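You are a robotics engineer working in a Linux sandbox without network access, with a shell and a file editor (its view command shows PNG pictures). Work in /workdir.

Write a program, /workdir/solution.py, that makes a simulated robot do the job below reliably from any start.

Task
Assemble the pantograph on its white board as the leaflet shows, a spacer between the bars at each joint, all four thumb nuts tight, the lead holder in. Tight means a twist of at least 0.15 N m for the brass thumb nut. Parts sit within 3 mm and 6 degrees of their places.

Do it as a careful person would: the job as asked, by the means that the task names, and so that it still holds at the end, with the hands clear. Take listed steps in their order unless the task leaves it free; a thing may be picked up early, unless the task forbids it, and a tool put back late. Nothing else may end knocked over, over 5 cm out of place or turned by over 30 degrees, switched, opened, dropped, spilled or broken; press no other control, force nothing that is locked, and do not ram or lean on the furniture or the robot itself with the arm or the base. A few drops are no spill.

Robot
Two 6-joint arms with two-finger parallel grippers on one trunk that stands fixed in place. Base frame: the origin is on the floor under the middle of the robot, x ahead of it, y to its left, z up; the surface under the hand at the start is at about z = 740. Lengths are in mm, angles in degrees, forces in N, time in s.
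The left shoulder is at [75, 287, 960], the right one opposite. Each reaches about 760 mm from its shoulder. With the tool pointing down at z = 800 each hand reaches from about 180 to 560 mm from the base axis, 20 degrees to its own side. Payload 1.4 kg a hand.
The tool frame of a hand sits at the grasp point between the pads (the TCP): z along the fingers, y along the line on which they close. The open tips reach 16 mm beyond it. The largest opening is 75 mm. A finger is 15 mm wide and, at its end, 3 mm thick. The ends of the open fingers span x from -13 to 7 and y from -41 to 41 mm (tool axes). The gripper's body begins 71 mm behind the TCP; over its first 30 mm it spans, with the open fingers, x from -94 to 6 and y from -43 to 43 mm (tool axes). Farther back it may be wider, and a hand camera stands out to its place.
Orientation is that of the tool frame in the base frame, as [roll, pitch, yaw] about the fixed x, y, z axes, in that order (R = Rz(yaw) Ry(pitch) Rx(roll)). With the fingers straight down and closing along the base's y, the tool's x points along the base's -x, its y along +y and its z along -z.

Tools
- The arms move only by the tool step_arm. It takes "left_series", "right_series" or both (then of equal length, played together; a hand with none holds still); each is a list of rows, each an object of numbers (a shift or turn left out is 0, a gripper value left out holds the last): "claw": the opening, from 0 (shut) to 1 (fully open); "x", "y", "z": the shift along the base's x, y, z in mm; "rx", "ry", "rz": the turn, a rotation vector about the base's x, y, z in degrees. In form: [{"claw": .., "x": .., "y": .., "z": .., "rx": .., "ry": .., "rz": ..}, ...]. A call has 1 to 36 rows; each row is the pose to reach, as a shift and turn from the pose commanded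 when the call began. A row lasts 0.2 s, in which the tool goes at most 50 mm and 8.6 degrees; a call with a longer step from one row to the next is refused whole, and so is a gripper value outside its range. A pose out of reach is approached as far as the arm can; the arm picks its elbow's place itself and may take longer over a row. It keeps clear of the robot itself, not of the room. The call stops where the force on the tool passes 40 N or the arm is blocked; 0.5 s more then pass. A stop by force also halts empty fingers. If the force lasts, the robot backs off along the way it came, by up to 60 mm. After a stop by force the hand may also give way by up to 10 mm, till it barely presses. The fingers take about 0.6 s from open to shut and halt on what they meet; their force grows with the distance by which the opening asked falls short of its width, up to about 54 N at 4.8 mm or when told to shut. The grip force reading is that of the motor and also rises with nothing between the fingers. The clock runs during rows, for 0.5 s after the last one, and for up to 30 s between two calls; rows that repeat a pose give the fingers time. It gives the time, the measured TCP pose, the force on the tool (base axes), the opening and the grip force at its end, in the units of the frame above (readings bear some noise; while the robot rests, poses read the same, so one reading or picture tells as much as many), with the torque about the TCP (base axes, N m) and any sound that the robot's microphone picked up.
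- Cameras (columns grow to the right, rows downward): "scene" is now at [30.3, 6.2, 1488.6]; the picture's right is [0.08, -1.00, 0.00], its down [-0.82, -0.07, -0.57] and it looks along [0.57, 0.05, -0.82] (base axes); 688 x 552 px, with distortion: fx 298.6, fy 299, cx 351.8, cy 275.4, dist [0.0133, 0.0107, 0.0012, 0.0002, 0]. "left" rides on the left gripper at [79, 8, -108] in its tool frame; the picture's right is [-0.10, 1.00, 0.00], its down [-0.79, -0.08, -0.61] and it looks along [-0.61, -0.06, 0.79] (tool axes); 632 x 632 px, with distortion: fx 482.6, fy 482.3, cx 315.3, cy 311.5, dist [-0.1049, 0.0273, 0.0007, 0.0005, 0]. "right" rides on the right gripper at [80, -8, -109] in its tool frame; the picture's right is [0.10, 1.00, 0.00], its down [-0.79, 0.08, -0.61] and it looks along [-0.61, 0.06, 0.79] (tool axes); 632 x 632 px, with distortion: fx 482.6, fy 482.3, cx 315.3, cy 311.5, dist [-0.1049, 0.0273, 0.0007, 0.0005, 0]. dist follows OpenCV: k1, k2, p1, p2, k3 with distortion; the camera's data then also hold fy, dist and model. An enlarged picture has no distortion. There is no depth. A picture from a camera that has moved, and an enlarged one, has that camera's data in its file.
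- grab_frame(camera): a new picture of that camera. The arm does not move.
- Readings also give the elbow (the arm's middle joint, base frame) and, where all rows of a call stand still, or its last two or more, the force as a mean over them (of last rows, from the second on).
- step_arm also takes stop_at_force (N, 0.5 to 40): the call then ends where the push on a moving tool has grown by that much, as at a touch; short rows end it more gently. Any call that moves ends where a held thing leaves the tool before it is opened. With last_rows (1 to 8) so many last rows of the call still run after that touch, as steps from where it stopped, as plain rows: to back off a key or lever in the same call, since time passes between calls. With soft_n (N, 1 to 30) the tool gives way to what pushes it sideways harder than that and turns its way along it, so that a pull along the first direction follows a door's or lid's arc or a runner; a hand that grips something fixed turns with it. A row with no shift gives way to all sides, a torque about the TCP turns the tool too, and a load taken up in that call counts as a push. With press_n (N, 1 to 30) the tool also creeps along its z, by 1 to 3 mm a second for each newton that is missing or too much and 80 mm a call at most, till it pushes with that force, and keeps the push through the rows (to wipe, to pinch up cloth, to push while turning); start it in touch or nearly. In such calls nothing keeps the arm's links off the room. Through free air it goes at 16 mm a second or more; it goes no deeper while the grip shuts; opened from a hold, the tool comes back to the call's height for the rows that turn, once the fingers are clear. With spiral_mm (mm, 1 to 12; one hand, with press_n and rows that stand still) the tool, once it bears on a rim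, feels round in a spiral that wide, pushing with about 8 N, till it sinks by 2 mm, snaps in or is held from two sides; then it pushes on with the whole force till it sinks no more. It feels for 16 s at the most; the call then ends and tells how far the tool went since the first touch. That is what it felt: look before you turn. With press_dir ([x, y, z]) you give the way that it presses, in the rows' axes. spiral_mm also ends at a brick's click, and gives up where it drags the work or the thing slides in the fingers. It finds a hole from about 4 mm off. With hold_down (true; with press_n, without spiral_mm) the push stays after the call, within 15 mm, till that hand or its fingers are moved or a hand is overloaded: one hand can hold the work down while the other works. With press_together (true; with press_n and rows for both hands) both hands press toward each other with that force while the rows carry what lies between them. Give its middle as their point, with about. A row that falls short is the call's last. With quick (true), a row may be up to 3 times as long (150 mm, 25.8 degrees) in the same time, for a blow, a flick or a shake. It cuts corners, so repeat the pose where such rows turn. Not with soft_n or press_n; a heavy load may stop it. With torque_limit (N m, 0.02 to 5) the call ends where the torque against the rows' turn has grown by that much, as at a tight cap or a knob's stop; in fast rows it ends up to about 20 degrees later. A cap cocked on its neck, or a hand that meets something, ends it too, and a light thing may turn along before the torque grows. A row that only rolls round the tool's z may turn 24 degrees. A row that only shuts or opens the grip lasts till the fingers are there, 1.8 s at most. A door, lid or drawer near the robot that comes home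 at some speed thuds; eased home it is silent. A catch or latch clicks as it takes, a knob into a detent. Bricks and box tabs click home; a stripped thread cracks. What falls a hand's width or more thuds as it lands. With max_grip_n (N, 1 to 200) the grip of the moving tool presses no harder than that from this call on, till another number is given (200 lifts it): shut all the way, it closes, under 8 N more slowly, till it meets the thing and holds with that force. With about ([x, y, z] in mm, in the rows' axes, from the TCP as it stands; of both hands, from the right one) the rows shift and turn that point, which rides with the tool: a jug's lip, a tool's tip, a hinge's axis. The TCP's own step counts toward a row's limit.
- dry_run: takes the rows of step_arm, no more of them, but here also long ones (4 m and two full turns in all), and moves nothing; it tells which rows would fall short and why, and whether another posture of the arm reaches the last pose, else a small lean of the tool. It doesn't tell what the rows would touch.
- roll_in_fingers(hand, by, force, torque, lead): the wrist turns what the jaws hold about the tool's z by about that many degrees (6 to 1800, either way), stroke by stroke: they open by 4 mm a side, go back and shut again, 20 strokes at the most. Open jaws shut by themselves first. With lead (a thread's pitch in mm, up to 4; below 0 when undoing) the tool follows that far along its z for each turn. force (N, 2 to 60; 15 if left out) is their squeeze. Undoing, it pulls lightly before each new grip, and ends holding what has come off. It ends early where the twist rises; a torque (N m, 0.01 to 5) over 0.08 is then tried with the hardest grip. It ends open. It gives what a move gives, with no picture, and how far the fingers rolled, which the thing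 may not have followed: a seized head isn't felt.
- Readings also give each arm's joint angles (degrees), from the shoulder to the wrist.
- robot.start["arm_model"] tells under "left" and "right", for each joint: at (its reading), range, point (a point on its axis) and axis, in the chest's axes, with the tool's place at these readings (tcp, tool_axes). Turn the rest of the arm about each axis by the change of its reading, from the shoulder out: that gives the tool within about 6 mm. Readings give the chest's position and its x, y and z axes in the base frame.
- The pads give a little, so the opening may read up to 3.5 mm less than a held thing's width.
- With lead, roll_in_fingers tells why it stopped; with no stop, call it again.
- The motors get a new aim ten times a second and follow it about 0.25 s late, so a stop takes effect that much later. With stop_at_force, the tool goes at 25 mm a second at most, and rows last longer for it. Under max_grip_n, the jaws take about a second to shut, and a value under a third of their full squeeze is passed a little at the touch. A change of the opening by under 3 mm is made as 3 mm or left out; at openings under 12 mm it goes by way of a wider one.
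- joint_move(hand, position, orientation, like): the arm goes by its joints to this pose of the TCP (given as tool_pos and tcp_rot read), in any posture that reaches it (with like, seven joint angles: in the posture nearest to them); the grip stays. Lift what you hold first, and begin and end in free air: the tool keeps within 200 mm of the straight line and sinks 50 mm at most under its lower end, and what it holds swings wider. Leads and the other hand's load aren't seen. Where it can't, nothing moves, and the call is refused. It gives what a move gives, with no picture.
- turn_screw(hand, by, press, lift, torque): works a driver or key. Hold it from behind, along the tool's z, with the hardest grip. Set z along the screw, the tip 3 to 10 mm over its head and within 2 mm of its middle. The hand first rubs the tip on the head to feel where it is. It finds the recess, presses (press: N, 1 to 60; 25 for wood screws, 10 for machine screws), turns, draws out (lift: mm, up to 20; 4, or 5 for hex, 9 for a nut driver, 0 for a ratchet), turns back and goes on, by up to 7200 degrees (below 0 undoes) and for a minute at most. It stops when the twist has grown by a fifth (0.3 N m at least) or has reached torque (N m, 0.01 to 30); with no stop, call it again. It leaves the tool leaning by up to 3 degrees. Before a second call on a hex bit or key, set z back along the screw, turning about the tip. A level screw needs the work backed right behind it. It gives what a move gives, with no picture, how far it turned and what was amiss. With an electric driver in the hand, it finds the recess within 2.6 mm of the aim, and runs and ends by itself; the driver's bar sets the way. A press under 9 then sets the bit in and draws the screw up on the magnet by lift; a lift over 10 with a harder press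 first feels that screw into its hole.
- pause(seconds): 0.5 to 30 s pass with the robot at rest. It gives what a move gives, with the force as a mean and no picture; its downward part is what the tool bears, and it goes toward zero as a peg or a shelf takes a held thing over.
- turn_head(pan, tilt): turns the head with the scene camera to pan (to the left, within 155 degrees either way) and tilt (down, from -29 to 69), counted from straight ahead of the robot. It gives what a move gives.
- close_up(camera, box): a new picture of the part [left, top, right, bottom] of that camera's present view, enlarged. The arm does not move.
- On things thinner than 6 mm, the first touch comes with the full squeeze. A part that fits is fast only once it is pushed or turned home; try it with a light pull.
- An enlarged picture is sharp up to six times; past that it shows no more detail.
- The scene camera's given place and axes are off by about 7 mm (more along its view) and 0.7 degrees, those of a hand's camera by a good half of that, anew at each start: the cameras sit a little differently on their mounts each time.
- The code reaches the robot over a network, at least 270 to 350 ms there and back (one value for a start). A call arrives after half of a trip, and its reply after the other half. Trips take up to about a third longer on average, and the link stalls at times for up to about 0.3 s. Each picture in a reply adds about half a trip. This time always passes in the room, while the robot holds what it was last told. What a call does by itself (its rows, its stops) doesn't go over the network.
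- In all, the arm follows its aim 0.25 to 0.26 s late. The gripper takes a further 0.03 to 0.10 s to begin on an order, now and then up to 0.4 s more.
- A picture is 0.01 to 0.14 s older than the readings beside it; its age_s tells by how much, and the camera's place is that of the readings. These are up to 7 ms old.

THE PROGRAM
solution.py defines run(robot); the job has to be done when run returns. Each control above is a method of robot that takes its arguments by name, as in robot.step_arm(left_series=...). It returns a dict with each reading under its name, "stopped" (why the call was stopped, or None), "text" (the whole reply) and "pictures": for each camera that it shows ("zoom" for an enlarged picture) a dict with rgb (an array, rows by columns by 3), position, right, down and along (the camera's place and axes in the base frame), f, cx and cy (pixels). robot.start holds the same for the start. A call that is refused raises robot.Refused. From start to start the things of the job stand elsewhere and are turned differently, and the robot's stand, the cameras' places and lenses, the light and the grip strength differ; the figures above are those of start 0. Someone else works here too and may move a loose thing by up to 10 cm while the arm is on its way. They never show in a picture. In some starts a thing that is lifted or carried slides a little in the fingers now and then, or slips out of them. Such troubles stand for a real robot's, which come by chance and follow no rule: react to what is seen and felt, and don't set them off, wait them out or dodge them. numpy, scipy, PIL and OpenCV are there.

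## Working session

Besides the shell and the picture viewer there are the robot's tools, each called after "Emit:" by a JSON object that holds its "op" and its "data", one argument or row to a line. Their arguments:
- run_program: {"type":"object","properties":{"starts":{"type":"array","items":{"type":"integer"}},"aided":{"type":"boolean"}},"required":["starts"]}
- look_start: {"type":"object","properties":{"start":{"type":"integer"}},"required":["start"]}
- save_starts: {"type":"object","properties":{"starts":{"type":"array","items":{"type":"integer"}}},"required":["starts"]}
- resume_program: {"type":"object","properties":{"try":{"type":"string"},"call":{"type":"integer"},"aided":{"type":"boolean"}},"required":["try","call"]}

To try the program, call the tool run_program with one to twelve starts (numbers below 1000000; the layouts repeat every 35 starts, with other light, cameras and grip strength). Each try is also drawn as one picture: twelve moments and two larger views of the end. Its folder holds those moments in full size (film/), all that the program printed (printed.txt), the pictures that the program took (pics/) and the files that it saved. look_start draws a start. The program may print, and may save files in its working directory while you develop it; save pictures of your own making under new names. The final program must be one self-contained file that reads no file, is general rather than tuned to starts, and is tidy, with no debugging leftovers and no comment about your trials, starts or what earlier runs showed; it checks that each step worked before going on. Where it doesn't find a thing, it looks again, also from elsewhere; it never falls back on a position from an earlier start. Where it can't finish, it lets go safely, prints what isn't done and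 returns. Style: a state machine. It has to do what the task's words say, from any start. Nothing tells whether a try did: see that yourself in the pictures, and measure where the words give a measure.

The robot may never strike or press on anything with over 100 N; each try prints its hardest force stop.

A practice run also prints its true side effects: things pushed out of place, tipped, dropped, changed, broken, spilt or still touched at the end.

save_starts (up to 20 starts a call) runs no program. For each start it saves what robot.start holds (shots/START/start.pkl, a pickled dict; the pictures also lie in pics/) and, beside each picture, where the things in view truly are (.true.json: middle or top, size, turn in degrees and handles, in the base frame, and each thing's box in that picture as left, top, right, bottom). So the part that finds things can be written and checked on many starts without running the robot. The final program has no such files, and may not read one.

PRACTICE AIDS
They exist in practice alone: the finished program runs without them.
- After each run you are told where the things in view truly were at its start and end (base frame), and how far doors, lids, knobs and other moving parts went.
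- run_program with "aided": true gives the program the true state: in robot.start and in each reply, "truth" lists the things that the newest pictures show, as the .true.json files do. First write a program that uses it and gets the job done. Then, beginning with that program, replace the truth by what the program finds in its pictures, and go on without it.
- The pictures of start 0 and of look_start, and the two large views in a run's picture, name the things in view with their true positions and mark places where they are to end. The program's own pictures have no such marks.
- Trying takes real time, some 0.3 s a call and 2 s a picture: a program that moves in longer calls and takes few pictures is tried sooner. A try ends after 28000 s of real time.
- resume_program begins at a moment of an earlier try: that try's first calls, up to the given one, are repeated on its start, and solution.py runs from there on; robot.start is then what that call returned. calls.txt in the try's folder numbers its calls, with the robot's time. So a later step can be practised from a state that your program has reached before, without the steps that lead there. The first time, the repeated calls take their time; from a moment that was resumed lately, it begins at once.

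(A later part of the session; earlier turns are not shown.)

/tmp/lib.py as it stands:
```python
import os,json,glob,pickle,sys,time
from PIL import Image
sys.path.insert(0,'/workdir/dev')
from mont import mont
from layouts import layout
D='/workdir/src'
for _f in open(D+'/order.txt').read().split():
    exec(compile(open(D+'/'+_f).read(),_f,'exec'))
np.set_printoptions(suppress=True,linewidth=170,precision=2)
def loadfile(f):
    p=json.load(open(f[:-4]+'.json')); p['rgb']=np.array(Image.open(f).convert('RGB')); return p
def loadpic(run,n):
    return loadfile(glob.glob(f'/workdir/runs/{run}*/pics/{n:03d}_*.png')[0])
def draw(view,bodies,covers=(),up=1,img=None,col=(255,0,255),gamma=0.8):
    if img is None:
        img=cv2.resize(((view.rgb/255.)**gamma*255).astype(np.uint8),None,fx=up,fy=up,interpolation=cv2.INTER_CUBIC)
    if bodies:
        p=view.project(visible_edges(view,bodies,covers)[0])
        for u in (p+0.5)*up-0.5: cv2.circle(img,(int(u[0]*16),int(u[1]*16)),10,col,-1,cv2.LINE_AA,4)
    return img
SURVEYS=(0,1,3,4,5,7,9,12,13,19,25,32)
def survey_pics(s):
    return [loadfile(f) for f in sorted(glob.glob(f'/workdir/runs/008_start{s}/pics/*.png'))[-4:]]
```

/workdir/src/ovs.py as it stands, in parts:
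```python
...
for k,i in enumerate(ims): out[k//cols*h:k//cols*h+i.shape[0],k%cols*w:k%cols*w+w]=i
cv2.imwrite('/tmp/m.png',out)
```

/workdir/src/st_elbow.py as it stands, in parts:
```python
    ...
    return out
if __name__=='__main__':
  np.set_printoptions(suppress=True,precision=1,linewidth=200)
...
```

Emit:
{"op": "run_program", "data": {
  "starts": [47,54,66,67,105,116,118,119,121,122,123,126]
}}

```text
start 47: the program ran to its end; ended at 1633 s after 717 calls; force stops 0; side effects: none; picture: runs/034_start47/film.png
truly, at the start (base frame, mm): pantograph board middle [420.0, 148.0, 763.0], turned -85.0 degrees; long brown bar middle [403.0, 425.0, 764.0], turned 0.0 degrees; short pale bar middle [403.0, 485.0, 764.0], turned 0.0 degrees; long blue bar middle [403.0, 543.0, 764.0], turned 0.0 degrees; short pale bar middle [403.0, 367.0, 764.0], turned 0.0 degrees; black pivot middle [580.0, -32.0, 759.0], turned -60.0 degrees; white spacer middle [378.0, -75.0, 759.0], turned -90.0 degrees; black pivot middle [426.0, -217.0, 772.0], turned 108.0 degrees; white spacer middle [378.0, -130.0, 759.0], turned -90.0 degrees; black pivot middle [394.0, -332.0, 750.0], turned 2.0 degrees; white spacer middle [378.0, -185.0, 759.0], turned -90.0 degrees; red tracer pivot middle [541.0, -216.0, 772.0], turned 97.0 degrees; white spacer middle [378.0, -240.0, 759.0], turned -90.0 degrees; green pencil socket middle [320.0, -280.0, 769.0], turned -34.0 degrees; orange lead holder middle [520.0, -185.0, 803.0], turned -90.0 degrees; brass thumb nut middle [298.0, -75.0, 755.0], turned -90.0 degrees
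truly, at the end (base frame, mm): pantograph board middle [327.0, 132.0, 763.0], turned -87.0 degrees; long brown bar middle [331.0, 193.0, 771.0], turned -32.0 degrees; short pale bar middle [288.0, 161.0, 781.0], turned 37.0 degrees; long blue bar middle [336.0, 71.0, 781.0], turned -144.0 degrees; short pale bar middle [290.0, 100.0, 771.0], turned -32.0 degrees; black pivot middle [331.0, 193.0, 773.0], turned -179.0 degrees; black pivot middle [424.0, 136.0, 773.0], turned 91.0 degrees; black pivot middle [337.0, 71.0, 773.0], turned -89.0 degrees; white spacer middle [244.0, 129.0, 776.0], turned -87.0 degrees; red tracer pivot middle [244.0, 129.0, 773.0], turned -88.0 degrees; white spacer middle [337.0, 71.0, 776.0], turned -27.0 degrees; green pencil socket middle [249.0, 6.0, 770.0], turned 93.0 degrees; orange lead holder middle [250.0, 6.0, 801.0], turned -28.0 degrees; brass thumb nut middle [337.0, 71.0, 790.0], turned 153.0 degrees; brass thumb nut middle [424.0, 136.0, 790.0], turned -83.0 degrees; brass thumb nut middle [331.0, 193.0, 790.0], turned -21.0 degrees
calibrate: the left camera did not find the board often enough

start 54: the program ran to its end; ended at 1579 s after 679 calls; force stops 0; side effects: none; picture: runs/034_start54/film.png
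truly, at the start (base frame, mm): pantograph board middle [438.0, 43.0, 763.0], turned -90.0 degrees; long brown bar middle [453.0, 325.0, 764.0], turned 0.0 degrees; short pale bar middle [453.0, 385.0, 764.0], turned 0.0 degrees; long blue bar middle [453.0, 443.0, 764.0], turned 0.0 degrees; short pale bar middle [453.0, 267.0, 764.0], turned 0.0 degrees; black pivot middle [602.0, -316.0, 772.0], turned -157.0 degrees; white spacer middle [428.0, -175.0, 759.0], turned -90.0 degrees; black pivot middle [499.0, -243.0, 772.0], turned -7.0 degrees; white spacer middle [428.0, -230.0, 759.0], turned -90.0 degrees; black pivot middle [620.0, -267.0, 767.0], turned -47.0 degrees; white spacer middle [428.0, -285.0, 759.0], turned -90.0 degrees; red tracer pivot middle [583.0, -207.0, 772.0], turned -31.0 degrees; white spacer middle [428.0, -340.0, 759.0], turned -90.0 degrees; green pencil socket middle [494.0, -312.0, 769.0], turned 10.0 degrees; orange lead holder middle [570.0, -285.0, 803.0], turned -90.0 degrees; brass thumb nut middle [348.0, -175.0, 755.0], turned -90.0 degrees
truly, at the end (base frame, mm): pantograph board middle [438.0, 43.0, 763.0], turned -90.0 degrees; long brown bar middle [445.0, 104.0, 771.0], turned -34.0 degrees; short pale bar middle [400.0, 12.0, 771.0], turned -34.0 degrees; long blue bar middle [445.0, -17.0, 781.0], turned -146.0 degrees; short pale bar middle [400.0, 73.0, 781.0], turned 34.0 degrees; black pivot middle [445.0, 104.0, 773.0], turned 179.0 degrees; black pivot middle [535.0, 44.0, 773.0], turned -1.0 degrees; white spacer middle [445.0, -18.0, 776.0], turned -50.0 degrees; black pivot middle [445.0, -18.0, 773.0], turned 0.0 degrees; red tracer pivot middle [355.0, 42.0, 773.0], turned -1.0 degrees; white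 spacer middle [535.0, 44.0, 776.0], turned -129.0 degrees; green pencil socket middle [356.0, -79.0, 770.0], turned -180.0 degrees; orange lead holder middle [356.0, -79.0, 801.0], turned -90.0 degrees; brass thumb nut middle [535.0, 44.0, 790.0], turned -82.0 degrees; brass thumb nut middle [445.0, 104.0, 790.0], turned -165.0 degrees; brass thumb nut middle [445.0, -18.0, 790.0], turned -81.0 degrees

start 66: the program ran to its end; ended at 1490 s after 649 calls; force stops 0; side effects: none; picture: runs/034_start66/film.png
truly, at the start (base frame, mm): pantograph board middle [428.0, 90.0, 763.0], turned -88.0 degrees; long brown bar middle [403.0, 375.0, 764.0], turned 0.0 degrees; short pale bar middle [403.0, 435.0, 764.0], turned 0.0 degrees; long blue bar middle [403.0, 493.0, 764.0], turned 0.0 degrees; short pale bar middle [403.0, 317.0, 764.0], turned 0.0 degrees; black pivot middle [257.0, -288.0, 772.0], turned 164.0 degrees; white spacer middle [378.0, -125.0, 759.0], turned -90.0 degrees; black pivot middle [414.0, -168.0, 772.0], turned 128.0 degrees; white spacer middle [378.0, -180.0, 759.0], turned -90.0 degrees; black pivot middle [483.0, -102.0, 772.0], turned 136.0 degrees; white spacer middle [378.0, -235.0, 759.0], turned -90.0 degrees; red tracer pivot middle [513.0, -197.0, 772.0], turned 107.0 degrees; white spacer middle [378.0, -290.0, 759.0], turned -90.0 degrees; brass thumb nut middle [298.0, -125.0, 755.0], turned -90.0 degrees; brass thumb nut middle [298.0, -180.0, 755.0], turned -90.0 degrees; brass thumb nut middle [298.0, -235.0, 755.0], turned -90.0 degrees
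truly, at the end (base frame, mm): pantograph board middle [428.0, 90.0, 763.0], turned -88.0 degrees; long brown bar middle [433.0, 151.0, 771.0], turned -32.0 degrees; short pale bar middle [389.0, 119.0, 781.0], turned 36.0 degrees; long blue bar middle [437.0, 30.0, 781.0], turned -144.0 degrees; short pale bar middle [391.0, 58.0, 771.0], turned -32.0 degrees; black pivot middle [437.0, 29.0, 773.0], turned 91.0 degrees; white spacer middle [438.0, 29.0, 776.0], turned -167.0 degrees; black pivot middle [433.0, 151.0, 773.0], turned -179.0 degrees; white spacer middle [525.0, 94.0, 776.0], turned -13.0 degrees; black pivot middle [525.0, 94.0, 773.0], turned -180.0 degrees; white spacer middle [345.0, 87.0, 776.0], turned 92.0 degrees; red tracer pivot middle [345.0, 87.0, 773.0], turned 90.0 degrees; green pencil socket middle [350.0, -35.0, 770.0], turned -88.0 degrees; orange lead holder middle [350.0, -35.0, 801.0], turned -48.0 degrees; brass thumb nut middle [525.0, 94.0, 790.0], turned -64.0 degrees; brass thumb nut middle [433.0, 151.0, 790.0], turned -83.0 degrees

start 67: the program ran to its end; ended at 1465 s after 662 calls; force stops 0; side effects: none; picture: runs/034_start67/film.png
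truly, at the start (base frame, mm): pantograph board middle [419.0, -15.0, 763.0], turned -89.0 degrees; long brown bar middle [453.0, 275.0, 764.0], turned 0.0 degrees; short pale bar middle [453.0, 335.0, 764.0], turned 0.0 degrees; long blue bar middle [453.0, 393.0, 764.0], turned 0.0 degrees; short pale bar middle [453.0, 217.0, 764.0], turned 0.0 degrees; black pivot middle [631.0, -194.0, 760.0], turned 22.0 degrees; white spacer middle [428.0, -225.0, 759.0], turned -90.0 degrees; black pivot middle [454.0, -434.0, 772.0], turned 141.0 degrees; white spacer middle [428.0, -280.0, 759.0], turned -90.0 degrees; black pivot middle [306.0, -335.0, 772.0], turned 5.0 degrees; white spacer middle [428.0, -335.0, 759.0], turned -90.0 degrees; red tracer pivot middle [555.0, -367.0, 772.0], turned 90.0 degrees; white spacer middle [428.0, -390.0, 759.0], turned -90.0 degrees; green pencil socket middle [540.0, -279.0, 769.0], turned 165.0 degrees; orange lead holder middle [570.0, -335.0, 803.0], turned -90.0 degrees; brass thumb nut middle [348.0, -225.0, 755.0], turned -90.0 degrees
truly, at the end (base frame, mm): pantograph board middle [419.0, -15.0, 763.0], turned -89.0 degrees; long brown bar middle [425.0, 46.0, 771.0], turned -33.0 degrees; short pale bar middle [381.0, -46.0, 771.0], turned -33.0 degrees; long blue bar middle [427.0, -76.0, 781.0], turned -145.0 degrees; short pale bar middle [380.0, 14.0, 781.0], turned 35.0 degrees; black pivot middle [427.0, -76.0, 773.0], turned 0.0 degrees; white spacer middle [336.0, -17.0, 776.0], turned 72.0 degrees; black pivot middle [425.0, 46.0, 773.0], turned -89.0 degrees; white spacer middle [425.0, 46.0, 776.0], turned -69.0 degrees; red tracer pivot middle [336.0, -17.0, 773.0], turned -180.0 degrees; green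 pencil socket middle [338.0, -139.0, 770.0], turned 91.0 degrees; orange lead holder middle [338.0, -138.0, 801.0], turned -28.0 degrees; brass thumb nut middle [516.0, -13.0, 790.0], turned -21.0 degrees; brass thumb nut middle [427.0, -76.0, 790.0], turned -164.0 degrees; brass thumb nut middle [425.0, 46.0, 790.0], turned -161.0 degrees; brass thumb nut middle [336.0, -17.0, 790.0], turned -48.0 degrees

start 105: the program ran to its end; ended at 1745 s after 899 calls; force stops 3, the hardest at 40 N; side effects: none; picture: runs/034_start105/film.png
truly, at the start (base frame, mm): pantograph board middle [565.0, 92.0, 763.0], turned -95.0 degrees; long brown bar middle [553.0, 375.0, 764.0], turned 0.0 degrees; short pale bar middle [553.0, 435.0, 764.0], turned 0.0 degrees; long blue bar middle [553.0, 493.0, 764.0], turned 0.0 degrees; short pale bar middle [553.0, 317.0, 764.0], turned 0.0 degrees; black pivot middle [652.0, -384.0, 750.0], turned 115.0 degrees; white spacer middle [528.0, -125.0, 759.0], turned -90.0 degrees; black pivot middle [547.0, -333.0, 772.0], turned 102.0 degrees; white spacer middle [528.0, -180.0, 759.0], turned -90.0 degrees; black pivot middle [702.0, -105.0, 772.0], turned -12.0 degrees; white spacer middle [528.0, -235.0, 759.0], turned -90.0 degrees; red tracer pivot middle [631.0, -240.0, 772.0], turned -93.0 degrees; white spacer middle [528.0, -290.0, 759.0], turned -90.0 degrees; green pencil socket middle [654.0, -296.0, 769.0], turned -69.0 degrees; orange lead holder middle [671.0, -235.0, 803.0], turned -90.0 degrees; brass thumb nut middle [448.0, -125.0, 755.0], turned -90.0 degrees
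truly, at the end (base frame, mm): pantograph board middle [566.0, 92.0, 763.0], turned -95.0 degrees; long brown bar middle [578.0, 151.0, 773.0], turned -40.0 degrees; short pale bar middle [527.0, 132.0, 782.0], turned 36.0 degrees; long blue bar middle [566.0, 30.0, 781.0], turned -152.0 degrees; short pale bar middle [525.0, 65.0, 771.0], turned -39.0 degrees; black pivot middle [594.0, 150.0, 760.0], turned -96.0 degrees; black pivot middle [567.0, 30.0, 773.0], turned 85.0 degrees; white spacer middle [581.0, 151.0, 778.0], turned -56.0 degrees; black pivot middle [663.0, 82.0, 774.0], turned -6.0 degrees; white spacer middle [566.0, 31.0, 776.0], turned -97.0 degrees; red tracer pivot middle [483.0, 100.0, 773.0], turned -95.0 degrees; green pencil socket middle [471.0, -22.0, 771.0], turned -5.0 degrees; orange lead holder middle [672.0, -234.0, 803.0], turned -90.0 degrees; brass thumb nut middle [663.0, 82.0, 791.0], turned -85.0 degrees; brass thumb nut middle [565.0, 112.0, 762.0], turned 154.0 degrees; brass thumb nut middle [448.0, -235.0, 755.0], turned -90.0 degrees
insert: the left arm was stopped: stopped in row 3 (left hand): the force on the tool passed its limit at 40 N (the readings are from after the stop); the commanded pose is now the measured one
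recover: the left arm was stopped: stopped in row 3 (left hand): the force on the tool passed its limit at 40 N (the readings are from after the stop); the commanded pose is now the measured one
insert: the left arm was stopped: stopped in row 5 (left hand): the force on the tool passed its limit at 40 N (the readings are from after the stop); the commanded pose is now the measured one
run_down: the fingers missed the nut
run_down: the fingers missed the nut
run_down: the fingers missed the nut
run_down: the fingers missed the nut
run_down: the fingers missed the nut
run_down: the fingers missed the nut
run_down: the fingers missed the nut
run_down: the fingers missed the nut
run_down: the fingers missed the nut
run_down: the fingers missed the nut
run_down: the fingers missed the nut
run_down: the fingers missed the nut
run_down: the fingers missed the nut
run_down: the fingers missed the nut
not done: thumb nut on the left joint
not done: thumb nut on the right joint
not done: thumb nut on the tracer joint
not done: lead holder in the socket

start 116: the program ran to its end; ended at 2015 s after 853 calls; force stops 0; side effects: none; picture: runs/034_start116/film.png
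truly, at the start (base frame, mm): pantograph board middle [586.0, 90.0, 763.0], turned -87.0 degrees; long brown bar middle [553.0, 375.0, 764.0], turned 0.0 degrees; short pale bar middle [553.0, 435.0, 764.0], turned 0.0 degrees; long blue bar middle [553.0, 493.0, 764.0], turned 0.0 degrees; short pale bar middle [553.0, 317.0, 764.0], turned 0.0 degrees; black pivot middle [572.0, -115.0, 772.0], turned 50.0 degrees; white spacer middle [528.0, -125.0, 759.0], turned -90.0 degrees; black pivot middle [640.0, -202.0, 772.0], turned 93.0 degrees; white spacer middle [528.0, -180.0, 759.0], turned -90.0 degrees; black pivot middle [361.0, -170.0, 750.0], turned -88.0 degrees; white spacer middle [528.0, -235.0, 759.0], turned -90.0 degrees; red tracer pivot middle [678.0, -197.0, 772.0], turned -25.0 degrees; white spacer middle [528.0, -290.0, 759.0], turned -90.0 degrees; green pencil socket middle [487.0, -139.0, 769.0], turned -46.0 degrees; orange lead holder middle [671.0, -235.0, 803.0], turned -90.0 degrees; brass thumb nut middle [448.0, -125.0, 755.0], turned -90.0 degrees
truly, at the end (base frame, mm): pantograph board middle [587.0, 90.0, 763.0], turned -87.0 degrees; long brown bar middle [591.0, 152.0, 771.0], turned -31.0 degrees; short pale bar middle [548.0, 119.0, 781.0], turned 37.0 degrees; long blue bar middle [597.0, 30.0, 781.0], turned -143.0 degrees; short pale bar middle [551.0, 58.0, 771.0], turned -31.0 degrees; black pivot middle [684.0, 95.0, 773.0], turned 92.0 degrees; black pivot middle [591.0, 151.0, 773.0], turned 92.0 degrees; white spacer middle [591.0, 151.0, 776.0], turned -90.0 degrees; black pivot middle [597.0, 30.0, 773.0], turned -177.0 degrees; white spacer middle [597.0, 30.0, 776.0], turned -166.0 degrees; red tracer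 pivot middle [504.0, 87.0, 773.0], turned 91.0 degrees; white spacer middle [505.0, 86.0, 776.0], turned -92.0 degrees; green pencil socket middle [510.0, -35.0, 770.0], turned -87.0 degrees; orange lead holder middle [510.0, -35.0, 801.0], turned -68.0 degrees; brass thumb nut middle [684.0, 95.0, 790.0], turned -57.0 degrees; brass thumb nut middle [591.0, 151.0, 790.0], turned -83.0 degrees

start 118: the program ran to its end; ended at 1912 s after 842 calls; force stops 0; side effects: none; picture: runs/034_start118/film.png
truly, at the start (base frame, mm): pantograph board middle [568.0, 145.0, 763.0], turned -90.0 degrees; long brown bar middle [553.0, 425.0, 764.0], turned 0.0 degrees; short pale bar middle [553.0, 485.0, 764.0], turned 0.0 degrees; long blue bar middle [553.0, 543.0, 764.0], turned 0.0 degrees; short pale bar middle [553.0, 367.0, 764.0], turned 0.0 degrees; black pivot middle [667.0, -5.0, 758.0], turned 109.0 degrees; white spacer middle [528.0, -75.0, 759.0], turned -90.0 degrees; black pivot middle [533.0, -276.0, 772.0], turned -27.0 degrees; white spacer middle [528.0, -130.0, 759.0], turned -90.0 degrees; black pivot middle [507.0, -39.0, 772.0], turned 178.0 degrees; white spacer middle [528.0, -185.0, 759.0], turned -90.0 degrees; red tracer pivot middle [679.0, -265.0, 772.0], turned -15.0 degrees; white spacer middle [528.0, -240.0, 759.0], turned -90.0 degrees; green pencil socket middle [588.0, -209.0, 769.0], turned 146.0 degrees; orange lead holder middle [671.0, -185.0, 803.0], turned -90.0 degrees; brass thumb nut middle [448.0, -75.0, 755.0], turned -90.0 degrees
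truly, at the end (base frame, mm): pantograph board middle [568.0, 145.0, 763.0], turned -90.0 degrees; long brown bar middle [575.0, 206.0, 771.0], turned -34.0 degrees; short pale bar middle [530.0, 176.0, 781.0], turned 35.0 degrees; long blue bar middle [575.0, 84.0, 781.0], turned -146.0 degrees; short pale bar middle [530.0, 114.0, 771.0], turned -34.0 degrees; black pivot middle [575.0, 84.0, 773.0], turned -2.0 degrees; black pivot middle [575.0, 206.0, 773.0], turned 178.0 degrees; black pivot middle [666.0, 145.0, 773.0], turned -180.0 degrees; white spacer middle [485.0, 145.0, 776.0], turned -69.0 degrees; red tracer pivot middle [485.0, 145.0, 773.0], turned -2.0 degrees; white spacer middle [575.0, 85.0, 776.0], turned -51.0 degrees; green pencil socket middle [485.0, 23.0, 770.0], turned 180.0 degrees; orange lead holder middle [485.0, 23.0, 801.0], turned -70.0 degrees; brass thumb nut middle [666.0, 145.0, 790.0], turned -60.0 degrees; brass thumb nut middle [575.0, 206.0, 790.0], turned 84.0 degrees; brass thumb nut middle [575.0, 84.0, 790.0], turned -86.0 degrees
carry: the part slipped out of the fingers
carry: the part slipped out of the fingers
fetch: the part slipped out of the fingers

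start 119: the program ran to its end; ended at 1703 s after 770 calls; force stops 0; side effects: none; picture: runs/034_start119/film.png
truly, at the start (base frame, mm): pantograph board middle [469.0, 150.0, 763.0], turned -90.0 degrees; long brown bar middle [503.0, 425.0, 764.0], turned 0.0 degrees; short pale bar middle [503.0, 485.0, 764.0], turned 0.0 degrees; long blue bar middle [503.0, 543.0, 764.0], turned 0.0 degrees; short pale bar middle [503.0, 367.0, 764.0], turned 0.0 degrees; black pivot middle [689.0, -250.0, 750.0], turned -123.0 degrees; white spacer middle [478.0, -75.0, 759.0], turned -90.0 degrees; black pivot middle [472.0, -281.0, 772.0], turned 101.0 degrees; white spacer middle [478.0, -130.0, 759.0], turned -90.0 degrees; black pivot middle [686.0, -165.0, 750.0], turned -65.0 degrees; white spacer middle [478.0, -185.0, 759.0], turned -90.0 degrees; red tracer pivot middle [547.0, -229.0, 772.0], turned 10.0 degrees; white spacer middle [478.0, -240.0, 759.0], turned -90.0 degrees; green pencil socket middle [603.0, -140.0, 769.0], turned 130.0 degrees; orange lead holder middle [621.0, -185.0, 803.0], turned -90.0 degrees; brass thumb nut middle [398.0, -75.0, 755.0], turned -90.0 degrees
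truly, at the end (base frame, mm): pantograph board middle [468.0, 149.0, 763.0], turned -90.0 degrees; long brown bar middle [475.0, 210.0, 771.0], turned -34.0 degrees; short pale bar middle [430.0, 180.0, 781.0], turned 34.0 degrees; long blue bar middle [476.0, 88.0, 781.0], turned -145.0 degrees; short pale bar middle [430.0, 118.0, 771.0], turned -34.0 degrees; black pivot middle [475.0, 211.0, 773.0], turned -90.0 degrees; black pivot middle [476.0, 88.0, 773.0], turned 0.0 degrees; white spacer middle [385.0, 149.0, 776.0], turned -88.0 degrees; red tracer pivot middle [385.0, 149.0, 773.0], turned 89.0 degrees; white spacer middle [476.0, 88.0, 776.0], turned -150.0 degrees; green pencil socket middle [386.0, 27.0, 770.0], turned -180.0 degrees; orange lead holder middle [386.0, 27.0, 801.0], turned -69.0 degrees; brass thumb nut middle [566.0, 150.0, 790.0], turned -83.0 degrees; brass thumb nut middle [475.0, 211.0, 790.0], turned -82.0 degrees; brass thumb nut middle [476.0, 88.0, 790.0], turned -162.0 degrees; brass thumb nut middle [385.0, 149.0, 790.0], turned -122.0 degrees

start 121: the program ran to its end; ended at 1719 s after 746 calls; force stops 0; side effects: none; picture: runs/034_start121/film.png
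truly, at the start (base frame, mm): pantograph board middle [520.0, 2.0, 763.0], turned -91.0 degrees; long brown bar middle [503.0, 275.0, 764.0], turned 0.0 degrees; short pale bar middle [503.0, 335.0, 764.0], turned 0.0 degrees; long blue bar middle [503.0, 393.0, 764.0], turned 0.0 degrees; short pale bar middle [503.0, 217.0, 764.0], turned 0.0 degrees; black pivot middle [557.0, -150.0, 758.0], turned -69.0 degrees; white spacer middle [478.0, -225.0, 759.0], turned -90.0 degrees; black pivot middle [615.0, -286.0, 772.0], turned 49.0 degrees; white spacer middle [478.0, -280.0, 759.0], turned -90.0 degrees; black pivot middle [645.0, -236.0, 772.0], turned -105.0 degrees; white spacer middle [478.0, -335.0, 759.0], turned -90.0 degrees; red tracer pivot middle [601.0, -434.0, 772.0], turned 58.0 degrees; white spacer middle [478.0, -390.0, 759.0], turned -90.0 degrees; green pencil socket middle [548.0, -355.0, 769.0], turned 51.0 degrees; orange lead holder middle [620.0, -335.0, 803.0], turned -90.0 degrees; brass thumb nut middle [398.0, -225.0, 755.0], turned -90.0 degrees
truly, at the end (base frame, mm): pantograph board middle [520.0, 2.0, 763.0], turned -91.0 degrees; long brown bar middle [528.0, 62.0, 771.0], turned -35.0 degrees; short pale bar middle [482.0, -28.0, 771.0], turned -34.0 degrees; long blue bar middle [526.0, -60.0, 781.0], turned -147.0 degrees; short pale bar middle [483.0, 33.0, 781.0], turned 34.0 degrees; black pivot middle [526.0, -60.0, 773.0], turned 179.0 degrees; white spacer middle [617.0, 0.0, 776.0], turned -110.0 degrees; black pivot middle [528.0, 63.0, 773.0], turned 88.0 degrees; white spacer middle [526.0, -60.0, 776.0], turned 89.0 degrees; black pivot middle [617.0, 1.0, 773.0], turned -91.0 degrees; white spacer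 middle [527.0, 63.0, 776.0], turned 31.0 degrees; red tracer pivot middle [437.0, 3.0, 773.0], turned 88.0 degrees; white spacer middle [437.0, 2.0, 776.0], turned -169.0 degrees; green pencil socket middle [435.0, -119.0, 770.0], turned 89.0 degrees; orange lead holder middle [436.0, -119.0, 801.0], turned -30.0 degrees; brass thumb nut middle [617.0, 1.0, 790.0], turned 179.0 degrees

start 122: the program ran to its end; ended at 1673 s after 693 calls; force stops 0; side effects: none; picture: runs/034_start122/film.png
truly, at the start (base frame, mm): pantograph board middle [440.0, 194.0, 763.0], turned -93.0 degrees; long brown bar middle [453.0, 475.0, 764.0], turned 0.0 degrees; short pale bar middle [453.0, 535.0, 764.0], turned 0.0 degrees; long blue bar middle [453.0, 593.0, 764.0], turned 0.0 degrees; short pale bar middle [453.0, 417.0, 764.0], turned 0.0 degrees; black pivot middle [602.0, -212.0, 772.0], turned 26.0 degrees; white spacer middle [428.0, -25.0, 759.0], turned -90.0 degrees; black pivot middle [553.0, -29.0, 772.0], turned 36.0 degrees; white spacer middle [428.0, -80.0, 759.0], turned -90.0 degrees; black pivot middle [309.0, -161.0, 772.0], turned 94.0 degrees; white spacer middle [428.0, -135.0, 759.0], turned -90.0 degrees; red tracer pivot middle [390.0, -280.0, 750.0], turned 98.0 degrees; white spacer middle [428.0, -190.0, 759.0], turned -90.0 degrees; green pencil socket middle [534.0, -149.0, 769.0], turned 170.0 degrees; orange lead holder middle [571.0, -135.0, 803.0], turned -90.0 degrees; brass thumb nut middle [348.0, -25.0, 755.0], turned -90.0 degrees
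truly, at the end (base frame, mm): pantograph board middle [440.0, 194.0, 763.0], turned -93.0 degrees; long brown bar middle [450.0, 254.0, 771.0], turned -37.0 degrees; short pale bar middle [403.0, 226.0, 781.0], turned 32.0 degrees; long blue bar middle [445.0, 133.0, 781.0], turned -148.0 degrees; short pale bar middle [401.0, 164.0, 771.0], turned -37.0 degrees; black pivot middle [450.0, 254.0, 773.0], turned 86.0 degrees; black pivot middle [537.0, 189.0, 773.0], turned 86.0 degrees; white spacer middle [450.0, 254.0, 776.0], turned -52.0 degrees; black pivot middle [444.0, 133.0, 773.0], turned 86.0 degrees; white spacer middle [357.0, 197.0, 776.0], turned -132.0 degrees; red tracer pivot middle [357.0, 197.0, 773.0], turned 87.0 degrees; white spacer middle [445.0, 133.0, 776.0], turned -111.0 degrees; green pencil socket middle [352.0, 76.0, 770.0], turned -3.0 degrees; orange lead holder middle [352.0, 76.0, 801.0], turned -53.0 degrees; brass thumb nut middle [537.0, 189.0, 790.0], turned -86.0 degrees; brass thumb nut middle [450.0, 254.0, 790.0], turned -66.0 degrees
fetch: the black pivot is not where it was

start 123: the program ran to its end; ended at 1697 s after 739 calls; force stops 0; side effects: none; picture: runs/034_start123/film.png
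truly, at the start (base frame, mm): pantograph board middle [526.0, 50.0, 763.0], turned -88.0 degrees; long brown bar middle [503.0, 325.0, 764.0], turned 0.0 degrees; short pale bar middle [503.0, 385.0, 764.0], turned 0.0 degrees; long blue bar middle [503.0, 443.0, 764.0], turned 0.0 degrees; short pale bar middle [503.0, 267.0, 764.0], turned 0.0 degrees; black pivot middle [553.0, -175.0, 772.0], turned -82.0 degrees; white spacer middle [478.0, -175.0, 759.0], turned -90.0 degrees; black pivot middle [606.0, -366.0, 772.0], turned 84.0 degrees; white spacer middle [478.0, -230.0, 759.0], turned -90.0 degrees; black pivot middle [682.0, -164.0, 750.0], turned 114.0 degrees; white spacer middle [478.0, -285.0, 759.0], turned -90.0 degrees; red tracer pivot middle [534.0, -219.0, 772.0], turned 7.0 degrees; white spacer middle [478.0, -340.0, 759.0], turned -90.0 degrees; green pencil socket middle [514.0, -387.0, 769.0], turned -107.0 degrees; orange lead holder middle [620.0, -285.0, 803.0], turned -90.0 degrees; brass thumb nut middle [398.0, -175.0, 755.0], turned -90.0 degrees
truly, at the end (base frame, mm): pantograph board middle [527.0, 50.0, 763.0], turned -88.0 degrees; long brown bar middle [532.0, 111.0, 771.0], turned -33.0 degrees; short pale bar middle [488.0, 80.0, 781.0], turned 36.0 degrees; long blue bar middle [536.0, -11.0, 781.0], turned -144.0 degrees; short pale bar middle [490.0, 18.0, 771.0], turned -33.0 degrees; black pivot middle [532.0, 111.0, 773.0], turned -90.0 degrees; white spacer middle [624.0, 53.0, 776.0], turned -71.0 degrees; black pivot middle [624.0, 52.0, 773.0], turned 91.0 degrees; white spacer middle [536.0, -11.0, 776.0], turned -108.0 degrees; black pivot middle [536.0, -11.0, 773.0], turned 92.0 degrees; white spacer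 middle [445.0, 48.0, 776.0], turned -69.0 degrees; red tracer pivot middle [444.0, 48.0, 773.0], turned 0.0 degrees; white spacer middle [532.0, 111.0, 776.0], turned -88.0 degrees; green pencil socket middle [448.0, -74.0, 770.0], turned -88.0 degrees; orange lead holder middle [448.0, -74.0, 801.0], turned -69.0 degrees; brass thumb nut middle [624.0, 52.0, 790.0], turned -77.0 degrees

start 126: the program ran to its end; ended at 1626 s after 729 calls; force stops 0; side effects: none; picture: runs/034_start126/film.png
truly, at the start (base frame, mm): pantograph board middle [449.0, 89.0, 763.0], turned -90.0 degrees; long brown bar middle [453.0, 375.0, 764.0], turned 0.0 degrees; short pale bar middle [453.0, 435.0, 764.0], turned 0.0 degrees; long blue bar middle [453.0, 493.0, 764.0], turned 0.0 degrees; short pale bar middle [453.0, 317.0, 764.0], turned 0.0 degrees; black pivot middle [648.0, -254.0, 750.0], turned 8.0 degrees; white spacer middle [428.0, -125.0, 759.0], turned -90.0 degrees; black pivot middle [387.0, -278.0, 772.0], turned 47.0 degrees; white spacer middle [428.0, -180.0, 759.0], turned -90.0 degrees; black pivot middle [602.0, -324.0, 772.0], turned 89.0 degrees; white spacer middle [428.0, -235.0, 759.0], turned -90.0 degrees; red tracer pivot middle [393.0, -127.0, 772.0], turned 85.0 degrees; white spacer middle [428.0, -290.0, 759.0], turned -90.0 degrees; green pencil socket middle [488.0, -329.0, 769.0], turned 10.0 degrees; orange lead holder middle [570.0, -235.0, 803.0], turned -90.0 degrees; brass thumb nut middle [348.0, -125.0, 755.0], turned -90.0 degrees
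truly, at the end (base frame, mm): pantograph board middle [450.0, 89.0, 763.0], turned -90.0 degrees; long brown bar middle [457.0, 150.0, 771.0], turned -34.0 degrees; short pale bar middle [411.0, 120.0, 781.0], turned 34.0 degrees; long blue bar middle [457.0, 29.0, 781.0], turned -146.0 degrees; short pale bar middle [411.0, 58.0, 771.0], turned -34.0 degrees; black pivot middle [457.0, 28.0, 773.0], turned 88.0 degrees; white spacer middle [547.0, 90.0, 776.0], turned -70.0 degrees; black pivot middle [456.0, 150.0, 773.0], turned 89.0 degrees; black pivot middle [547.0, 89.0, 773.0], turned 90.0 degrees; white spacer middle [457.0, 29.0, 776.0], turned -124.0 degrees; red tracer pivot middle [366.0, 89.0, 773.0], turned 89.0 degrees; white spacer middle [366.0, 89.0, 776.0], turned -103.0 degrees; green pencil socket middle [367.0, -33.0, 770.0], turned -180.0 degrees; orange lead holder middle [368.0, -33.0, 801.0], turned -50.0 degrees; brass thumb nut middle [547.0, 89.0, 790.0], turned -80.0 degrees; brass thumb nut middle [456.0, 150.0, 790.0], turned 27.0 degrees
```

View /workdir/runs/034_start105/film.png

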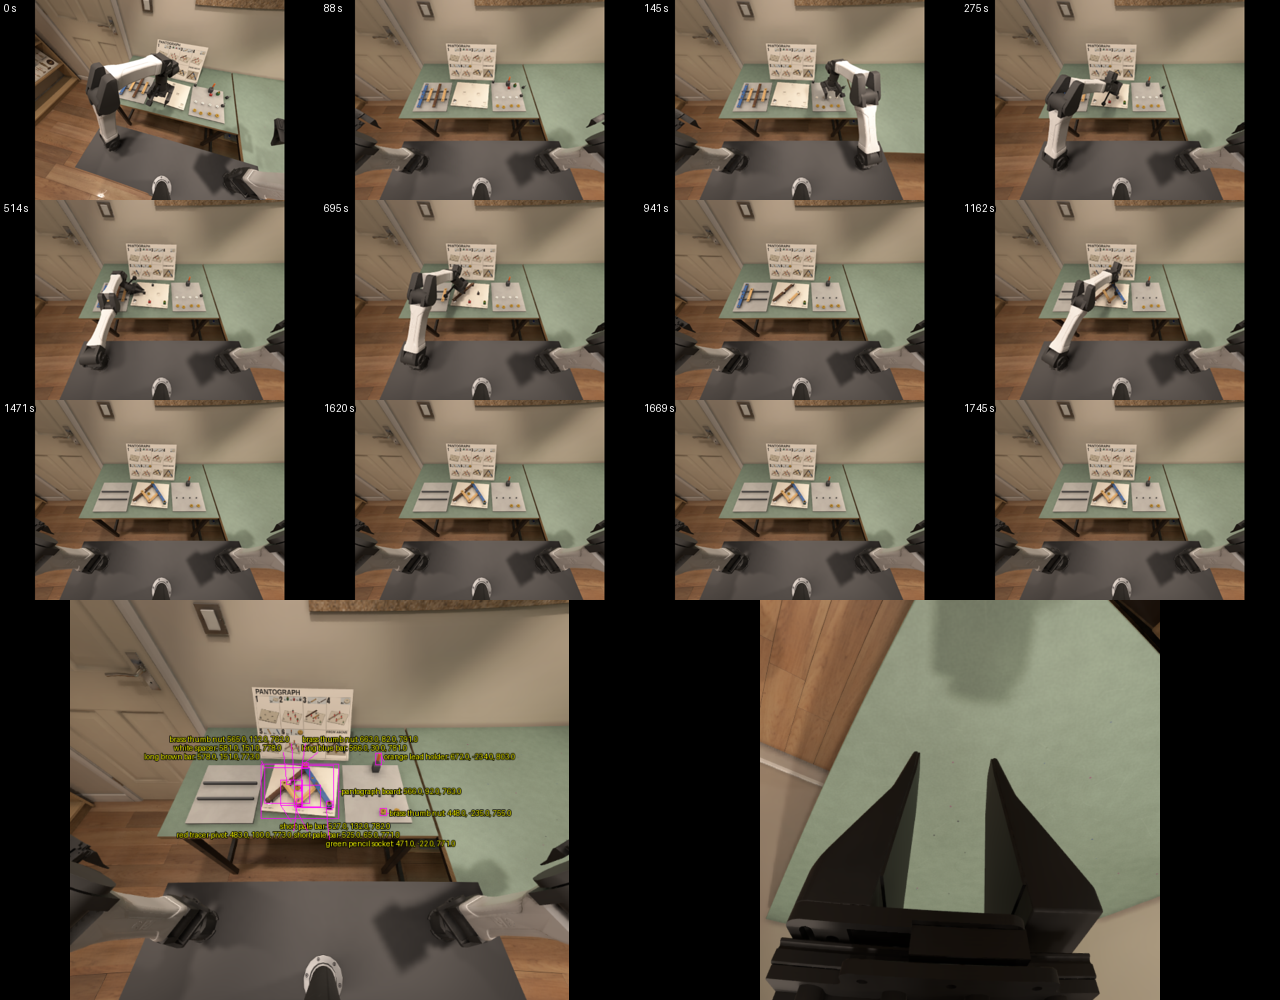

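```bash
cd /workdir; ls runs/034_start105/pics | wc -l; ls runs/034_start105/pics | head -20; sed -n 30,47p src/lib.py; cat runs/034_start105/printed.txt | cut -c1-150 | head -8; awk '{printf "%s:%s ", $1, substr($4,1,1)}' runs/034_start105/calls.txt | fold -w 220 | head -40
```

```text
674
000_left.json
000_left.png
000_right.json
000_right.png
000_scene.json
000_scene.png
005_scene.json
005_scene.png
006_zoom.json
006_zoom.png
007_zoom.json
007_zoom.png
008_zoom.json
008_zoom.png
009_zoom.json
009_zoom.png
013_zoom.json
013_zoom.png
015_zoom.json
015_zoom.png
        v=View.of(loadfile(s.c['file'])); v.camera=s.c['camera']; v.covers=[Body(finger_solids(round(s.gap)),s.pose,1.0)]
        return v
def case(c):
    sc=Scene(None); sc.board=c['board']; sc.mats={globals()[k]:T for k,T in c['mats'].items()}; sc.leaflet=c['leaflet']; sc.front=c['front']; sc.greys=c['greys']
    for p,(T,g) in zip(sc.parts,c['parts']): p.pose=T; p.goal=None if g is None else GOALS[g]
    arm=FakeArm(c); part=None if c['part'] is None else sc.parts[c['part']]
    if c['load'] is not None: arm.load=Body(part.kind.shape,c['load'])
    return sc,arm,part
def cases(run): return pickle.load(open(glob.glob(f'/workdir/cases/{run}*.pkl')[0],'rb'))
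def log(*a): pass
def overlay(*a,**k): pass
def versus(*a): return ''
def picmap(d):
    calls=[int(l.split()[0]) for l in open(d+'/raw.txt') if l.split()[2] in('grab_frame','close_up','turn_head')]
    files=sorted((f for f in glob.glob(d+'/pics/*.png') if not os.path.basename(f).startswith('000')),key=lambda f:int(os.path.basename(f).split('_')[0]))
    if len(calls)!=len(files): calls=[int(l.split()[0]) for l in open(d+'/raw.txt') if l.split()[2] in('grab_frame','close_up')]
    assert len(calls)==len(files),(len(calls),len(files))
    return dict(zip(calls,files))
insert: the left arm was stopped: stopped in row 3 (left hand): the force on the tool passed its limit at 40 N (the readings are from after the stop);
recover: the left arm was stopped: stopped in row 3 (left hand): the force on the tool passed its limit at 40 N (the readings are from after the stop)
insert: the left arm was stopped: stopped in row 5 (left hand): the force on the tool passed its limit at 40 N (the readings are from after the stop);
run_down: the fingers missed the nut
run_down: the fingers missed the nut
run_down: the fingers missed the nut
run_down: the fingers missed the nut
run_down: the fingers missed the nut
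1:s 2:s 3:t 4:g 5:c 6:c 7:c 8:c 9:s 10:s 11:c 12:s 13:c 14:s 15:g 16:s 17:g 18:s 19:g 20:s 21:g 22:s 23:g 24:s 25:g 26:s 27:g 28:s 29:g 30:s 31:g 32:s 33:g 34:s 35:g 36:s 37:s 38:s 39:c 40:s 41:c 42:s 43:g 44:s 45:g 46:s
 47:g 48:s 49:g 50:s 51:g 52:s 53:g 54:s 55:g 56:s 57:g 58:s 59:g 60:s 61:g 62:s 63:g 64:s 65:g 66:c 67:s 68:c 69:s 70:s 71:s 72:s 73:c 74:s 75:c 76:g 77:s 78:g 79:s 80:g 81:s 82:g 83:s 84:g 85:s 86:s 87:s 88:s 89:s 90:c
 91:s 92:c 93:s 94:s 95:s 96:s 97:s 98:c 99:s 100:c 101:g 102:s 103:g 104:s 105:g 106:s 107:g 108:s 109:s 110:s 111:s 112:s 113:c 114:s 115:c 116:s 117:s 118:s 119:s 120:s 121:c 122:s 123:c 124:s 125:s 126:s 127:s 128:s 
129:s 130:s 131:s 132:c 133:s 134:s 135:s 136:s 137:c 138:s 139:c 140:g 141:s 142:g 143:s 144:g 145:s 146:s 147:s 148:s 149:s 150:c 151:s 152:s 153:c 154:s 155:s 156:s 157:s 158:c 159:s 160:c 161:s 162:s 163:s 164:s 165:
s 166:s 167:s 168:s 169:c 170:s 171:s 172:s 173:s 174:c 175:s 176:c 177:g 178:s 179:g 180:s 181:g 182:s 183:g 184:s 185:s 186:s 187:s 188:s 189:s 190:s 191:s 192:g 193:c 194:c 195:c 196:c 197:s 198:c 199:s 200:s 201:s 20
2:s 203:s 204:s 205:s 206:c 207:s 208:c 209:g 210:s 211:s 212:s 213:s 214:s 215:s 216:g 217:c 218:c 219:c 220:c 221:s 222:c 223:s 224:s 225:s 226:s 227:s 228:s 229:c 230:s 231:c 232:g 233:s 234:g 235:s 236:g 237:s 238:g 
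239:s 240:g 241:s 242:g 243:s 244:s 245:s 246:s 247:s 248:s 249:s 250:c 251:s 252:s 253:c 254:s 255:s 256:s 257:s 258:s 259:c 260:s 261:c 262:g 263:s 264:g 265:s 266:s 267:s 268:s 269:s 270:c 271:s 272:g 273:c 274:c 275:
c 276:c 277:s 278:c 279:s 280:s 281:s 282:s 283:s 284:s 285:c 286:s 287:c 288:g 289:s 290:g 291:s 292:g 293:s 294:g 295:s 296:g 297:s 298:g 299:s 300:s 301:c 302:s 303:c 304:s 305:c 306:s 307:c 308:g 309:s 310:g 311:s 31
2:g 313:s 314:g 315:s 316:g 317:s 318:g 319:s 320:s 321:c 322:s 323:c 324:g 325:s 326:g 327:s 328:g 329:s 330:g 331:s 332:g 333:s 334:g 335:s 336:s 337:c 338:s 339:c 340:s 341:c 342:s 343:c 344:g 345:s 346:g 347:s 348:g 
349:s 350:g 351:s 352:g 353:s 354:g 355:s 356:s 357:c 358:s 359:c 360:g 361:s 362:g 363:s 364:g 365:s 366:g 367:s 368:c 369:s 370:c 371:g 372:s 373:g 374:s 375:g 376:s 377:g 378:s 379:g 380:s 381:g 382:s 383:c 384:s 385:
s 386:s 387:s 388:c 389:s 390:c 391:s 392:s 393:s 394:s 395:s 396:s 397:c 398:s 399:c 400:g 401:s 402:g 403:s 404:g 405:s 406:g 407:s 408:g 409:s 410:c 411:s 412:c 413:s 414:c 415:s 416:c 417:s 418:s 419:s 420:s 421:c 42
2:s 423:c 424:s 425:s 426:s 427:s 428:s 429:s 430:c 431:s 432:c 433:g 434:s 435:g 436:s 437:g 438:s 439:g 440:s 441:g 442:s 443:g 444:s 445:s 446:s 447:s 448:s 449:s 450:s 451:c 452:s 453:c 454:s 455:s 456:s 457:s 458:s 
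459:s 460:c 461:s 462:c 463:g 464:s 465:g 466:s 467:g 468:s 469:g 470:s 471:g 472:s 473:s 474:s 475:s 476:s 477:s 478:c 479:s 480:s 481:c 482:s 483:s 484:s 485:s 486:s 487:c 488:s 489:c 490:g 491:s 492:g 493:s 494:g 495:
s 496:s 497:s 498:s 499:s 500:s 501:c 502:s 503:c 504:s 505:s 506:s 507:s 508:s 509:c 510:s 511:c 512:g 513:s 514:g 515:s 516:s 517:s 518:c 519:g 520:s 521:g 522:s 523:g 524:s 525:s 526:s 527:s 528:s 529:s 530:c 531:s 53
2:g 533:c 534:c 535:c 536:c 537:s 538:c 539:s 540:s 541:s 542:s 543:s 544:s 545:s 546:c 547:s 548:c 549:g 550:s 551:g 552:s 553:c 554:s 555:c 556:s 557:c 558:s 559:s 560:s 561:s 562:c 563:s 564:c 565:s 566:s 567:s 568:s 
569:s 570:s 571:c 572:s 573:c 574:s 575:s 576:s 577:s 578:s 579:s 580:s 581:c 582:s 583:s 584:s 585:s 586:s 587:s 588:c 589:s 590:s 591:c 592:g 593:s 594:g 595:s 596:g 597:s 598:g 599:s 600:g 601:s 602:c 603:s 604:c 605:
s 606:c 607:s 608:s 609:s 610:s 611:c 612:s 613:c 614:s 615:s 616:s 617:s 618:s 619:s 620:c 621:s 622:c 623:g 624:s 625:g 626:s 627:g 628:s 629:g 630:s 631:g 632:s 633:g 634:s 635:s 636:s 637:s 638:s 639:s 640:c 641:s 64
2:g 643:s 644:s 645:s 646:s 647:s 648:s 649:s 650:s 651:s 652:s 653:s 654:s 655:s 656:s 657:s 658:s 659:s 660:s 661:s 662:s 663:s 664:s 665:s 666:s 667:s 668:s 669:s 670:s 671:s 672:s 673:s 674:s 675:s 676:s 677:s 678:s 
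679:s 680:s 681:s 682:s 683:s 684:s 685:s 686:s 687:s 688:s 689:s 690:s 691:s 692:s 693:s 694:s 695:s 696:s 697:s 698:s 699:s 700:s 701:s 702:s 703:s 704:s 705:s 706:s 707:s 708:s 709:s 710:s 711:s 712:c 713:s 714:c 715:
s 716:s 717:s 718:s 719:c 720:s 721:c 722:g 723:s 724:g 725:s 726:g 727:s 728:s 729:s 730:s 731:s 732:c 733:s 734:g 735:s 736:s 737:s 738:s 739:s 740:s 741:s 742:s 743:s 744:g 745:c 746:c 747:c 748:c 749:s 750:g 751:s 75
2:s 753:s 754:s 755:s 756:g 757:c 758:c 759:c 760:c 761:s 762:g 763:s 764:s 765:s 766:s 767:s 768:g 769:c 770:c 771:c 772:c 773:s 774:g 775:s 776:s 777:s 778:s 779:s 780:g 781:c 782:c 783:c 784:c 785:s 786:g 787:s 788:s 
789:s 790:s 791:s 792:g 793:c 794:c 795:c 796:c 797:s 798:g 799:s 800:s 801:s 802:s 803:s 804:g 805:c 806:c 807:c 808:c 809:s 810:g 811:s 812:s 813:s 814:s 815:s 816:g 817:c 818:c 819:c 820:c 821:s 822:g 823:s 824:s 825:
s 826:s 827:s 828:g 829:c 830:c 831:c 832:c 833:s 834:g 835:s 836:s 837:s 838:s 839:s 840:g 841:c 842:c 843:c 844:c 845:s 846:g 847:s 848:s 849:s 850:s 851:s 852:g 853:c 854:c 855:c 856:c 857:s 858:g 859:s 860:s 861:s 86
2:s 863:s 864:g 865:c 866:c 867:c 868:c 869:s 870:g 871:s 872:s 873:s 874:s 875:s 876:g 877:c 878:c 879:c 880:c 881:s 882:g 883:s 884:s 885:s 886:s 887:s 888:g 889:c 890:c 891:c 892:c 893:s 894:g 895:s 896:s 897:s 898:s 
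899:s 
```

```bash
cd /workdir; cat > src/pics.py <<'E'
"""pics.py RUN cols size calls…: montage of the program's own pictures by call number"""
import sys,glob,os,cv2,numpy as np,json
def pmap(d):
    calls=[(int(l.split()[0]),l.split()[1]) for l in open(d+'/calls.txt') if l.split()[3] in('grab_frame','close_up')]
    files=sorted((f for f in glob.glob(d+'/pics/*.png') if not os.path.basename(f).startswith('000')),key=lambda f:int(os.path.basename(f).split('_')[0]))
    assert len(calls)==len(files),(len(calls),len(files))
    return {c:(f,t) for (c,t),f in zip(calls,files)}
if __name__=='__main__':
    d=glob.glob('/workdir/runs/'+sys.argv[1])[0]; cols,size=int(sys.argv[2]),int(sys.argv[3]); m=pmap(d); want=[]
    for a in sys.argv[4:]:
        lo,hi=(a.split('-')*2)[:2] if '-' not in a else a.split('-'); want+=[c for c in m if int(lo)<=c<=int(hi)]
    ims=[]
    for c in want:
        im=cv2.imread(m[c][0]); im=((im/255.)**0.75*255).astype(np.uint8); im=cv2.resize(im,(size,size),interpolation=cv2.INTER_AREA)
        cv2.putText(im,f'{c} {m[c][1]}',(3,16),0,0.5,(255,255,0),1,cv2.LINE_AA); ims.append(im)
    ims+=[ims[0]*0]*(-len(ims)%cols)
    cv2.imwrite('/tmp/m.png',np.vstack([np.hstack(ims[i:i+cols]) for i in range(0,len(ims),cols)]))
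E
python3 src/pics.py 034_start105 6 300 158-222
```

```text
(no output)
```

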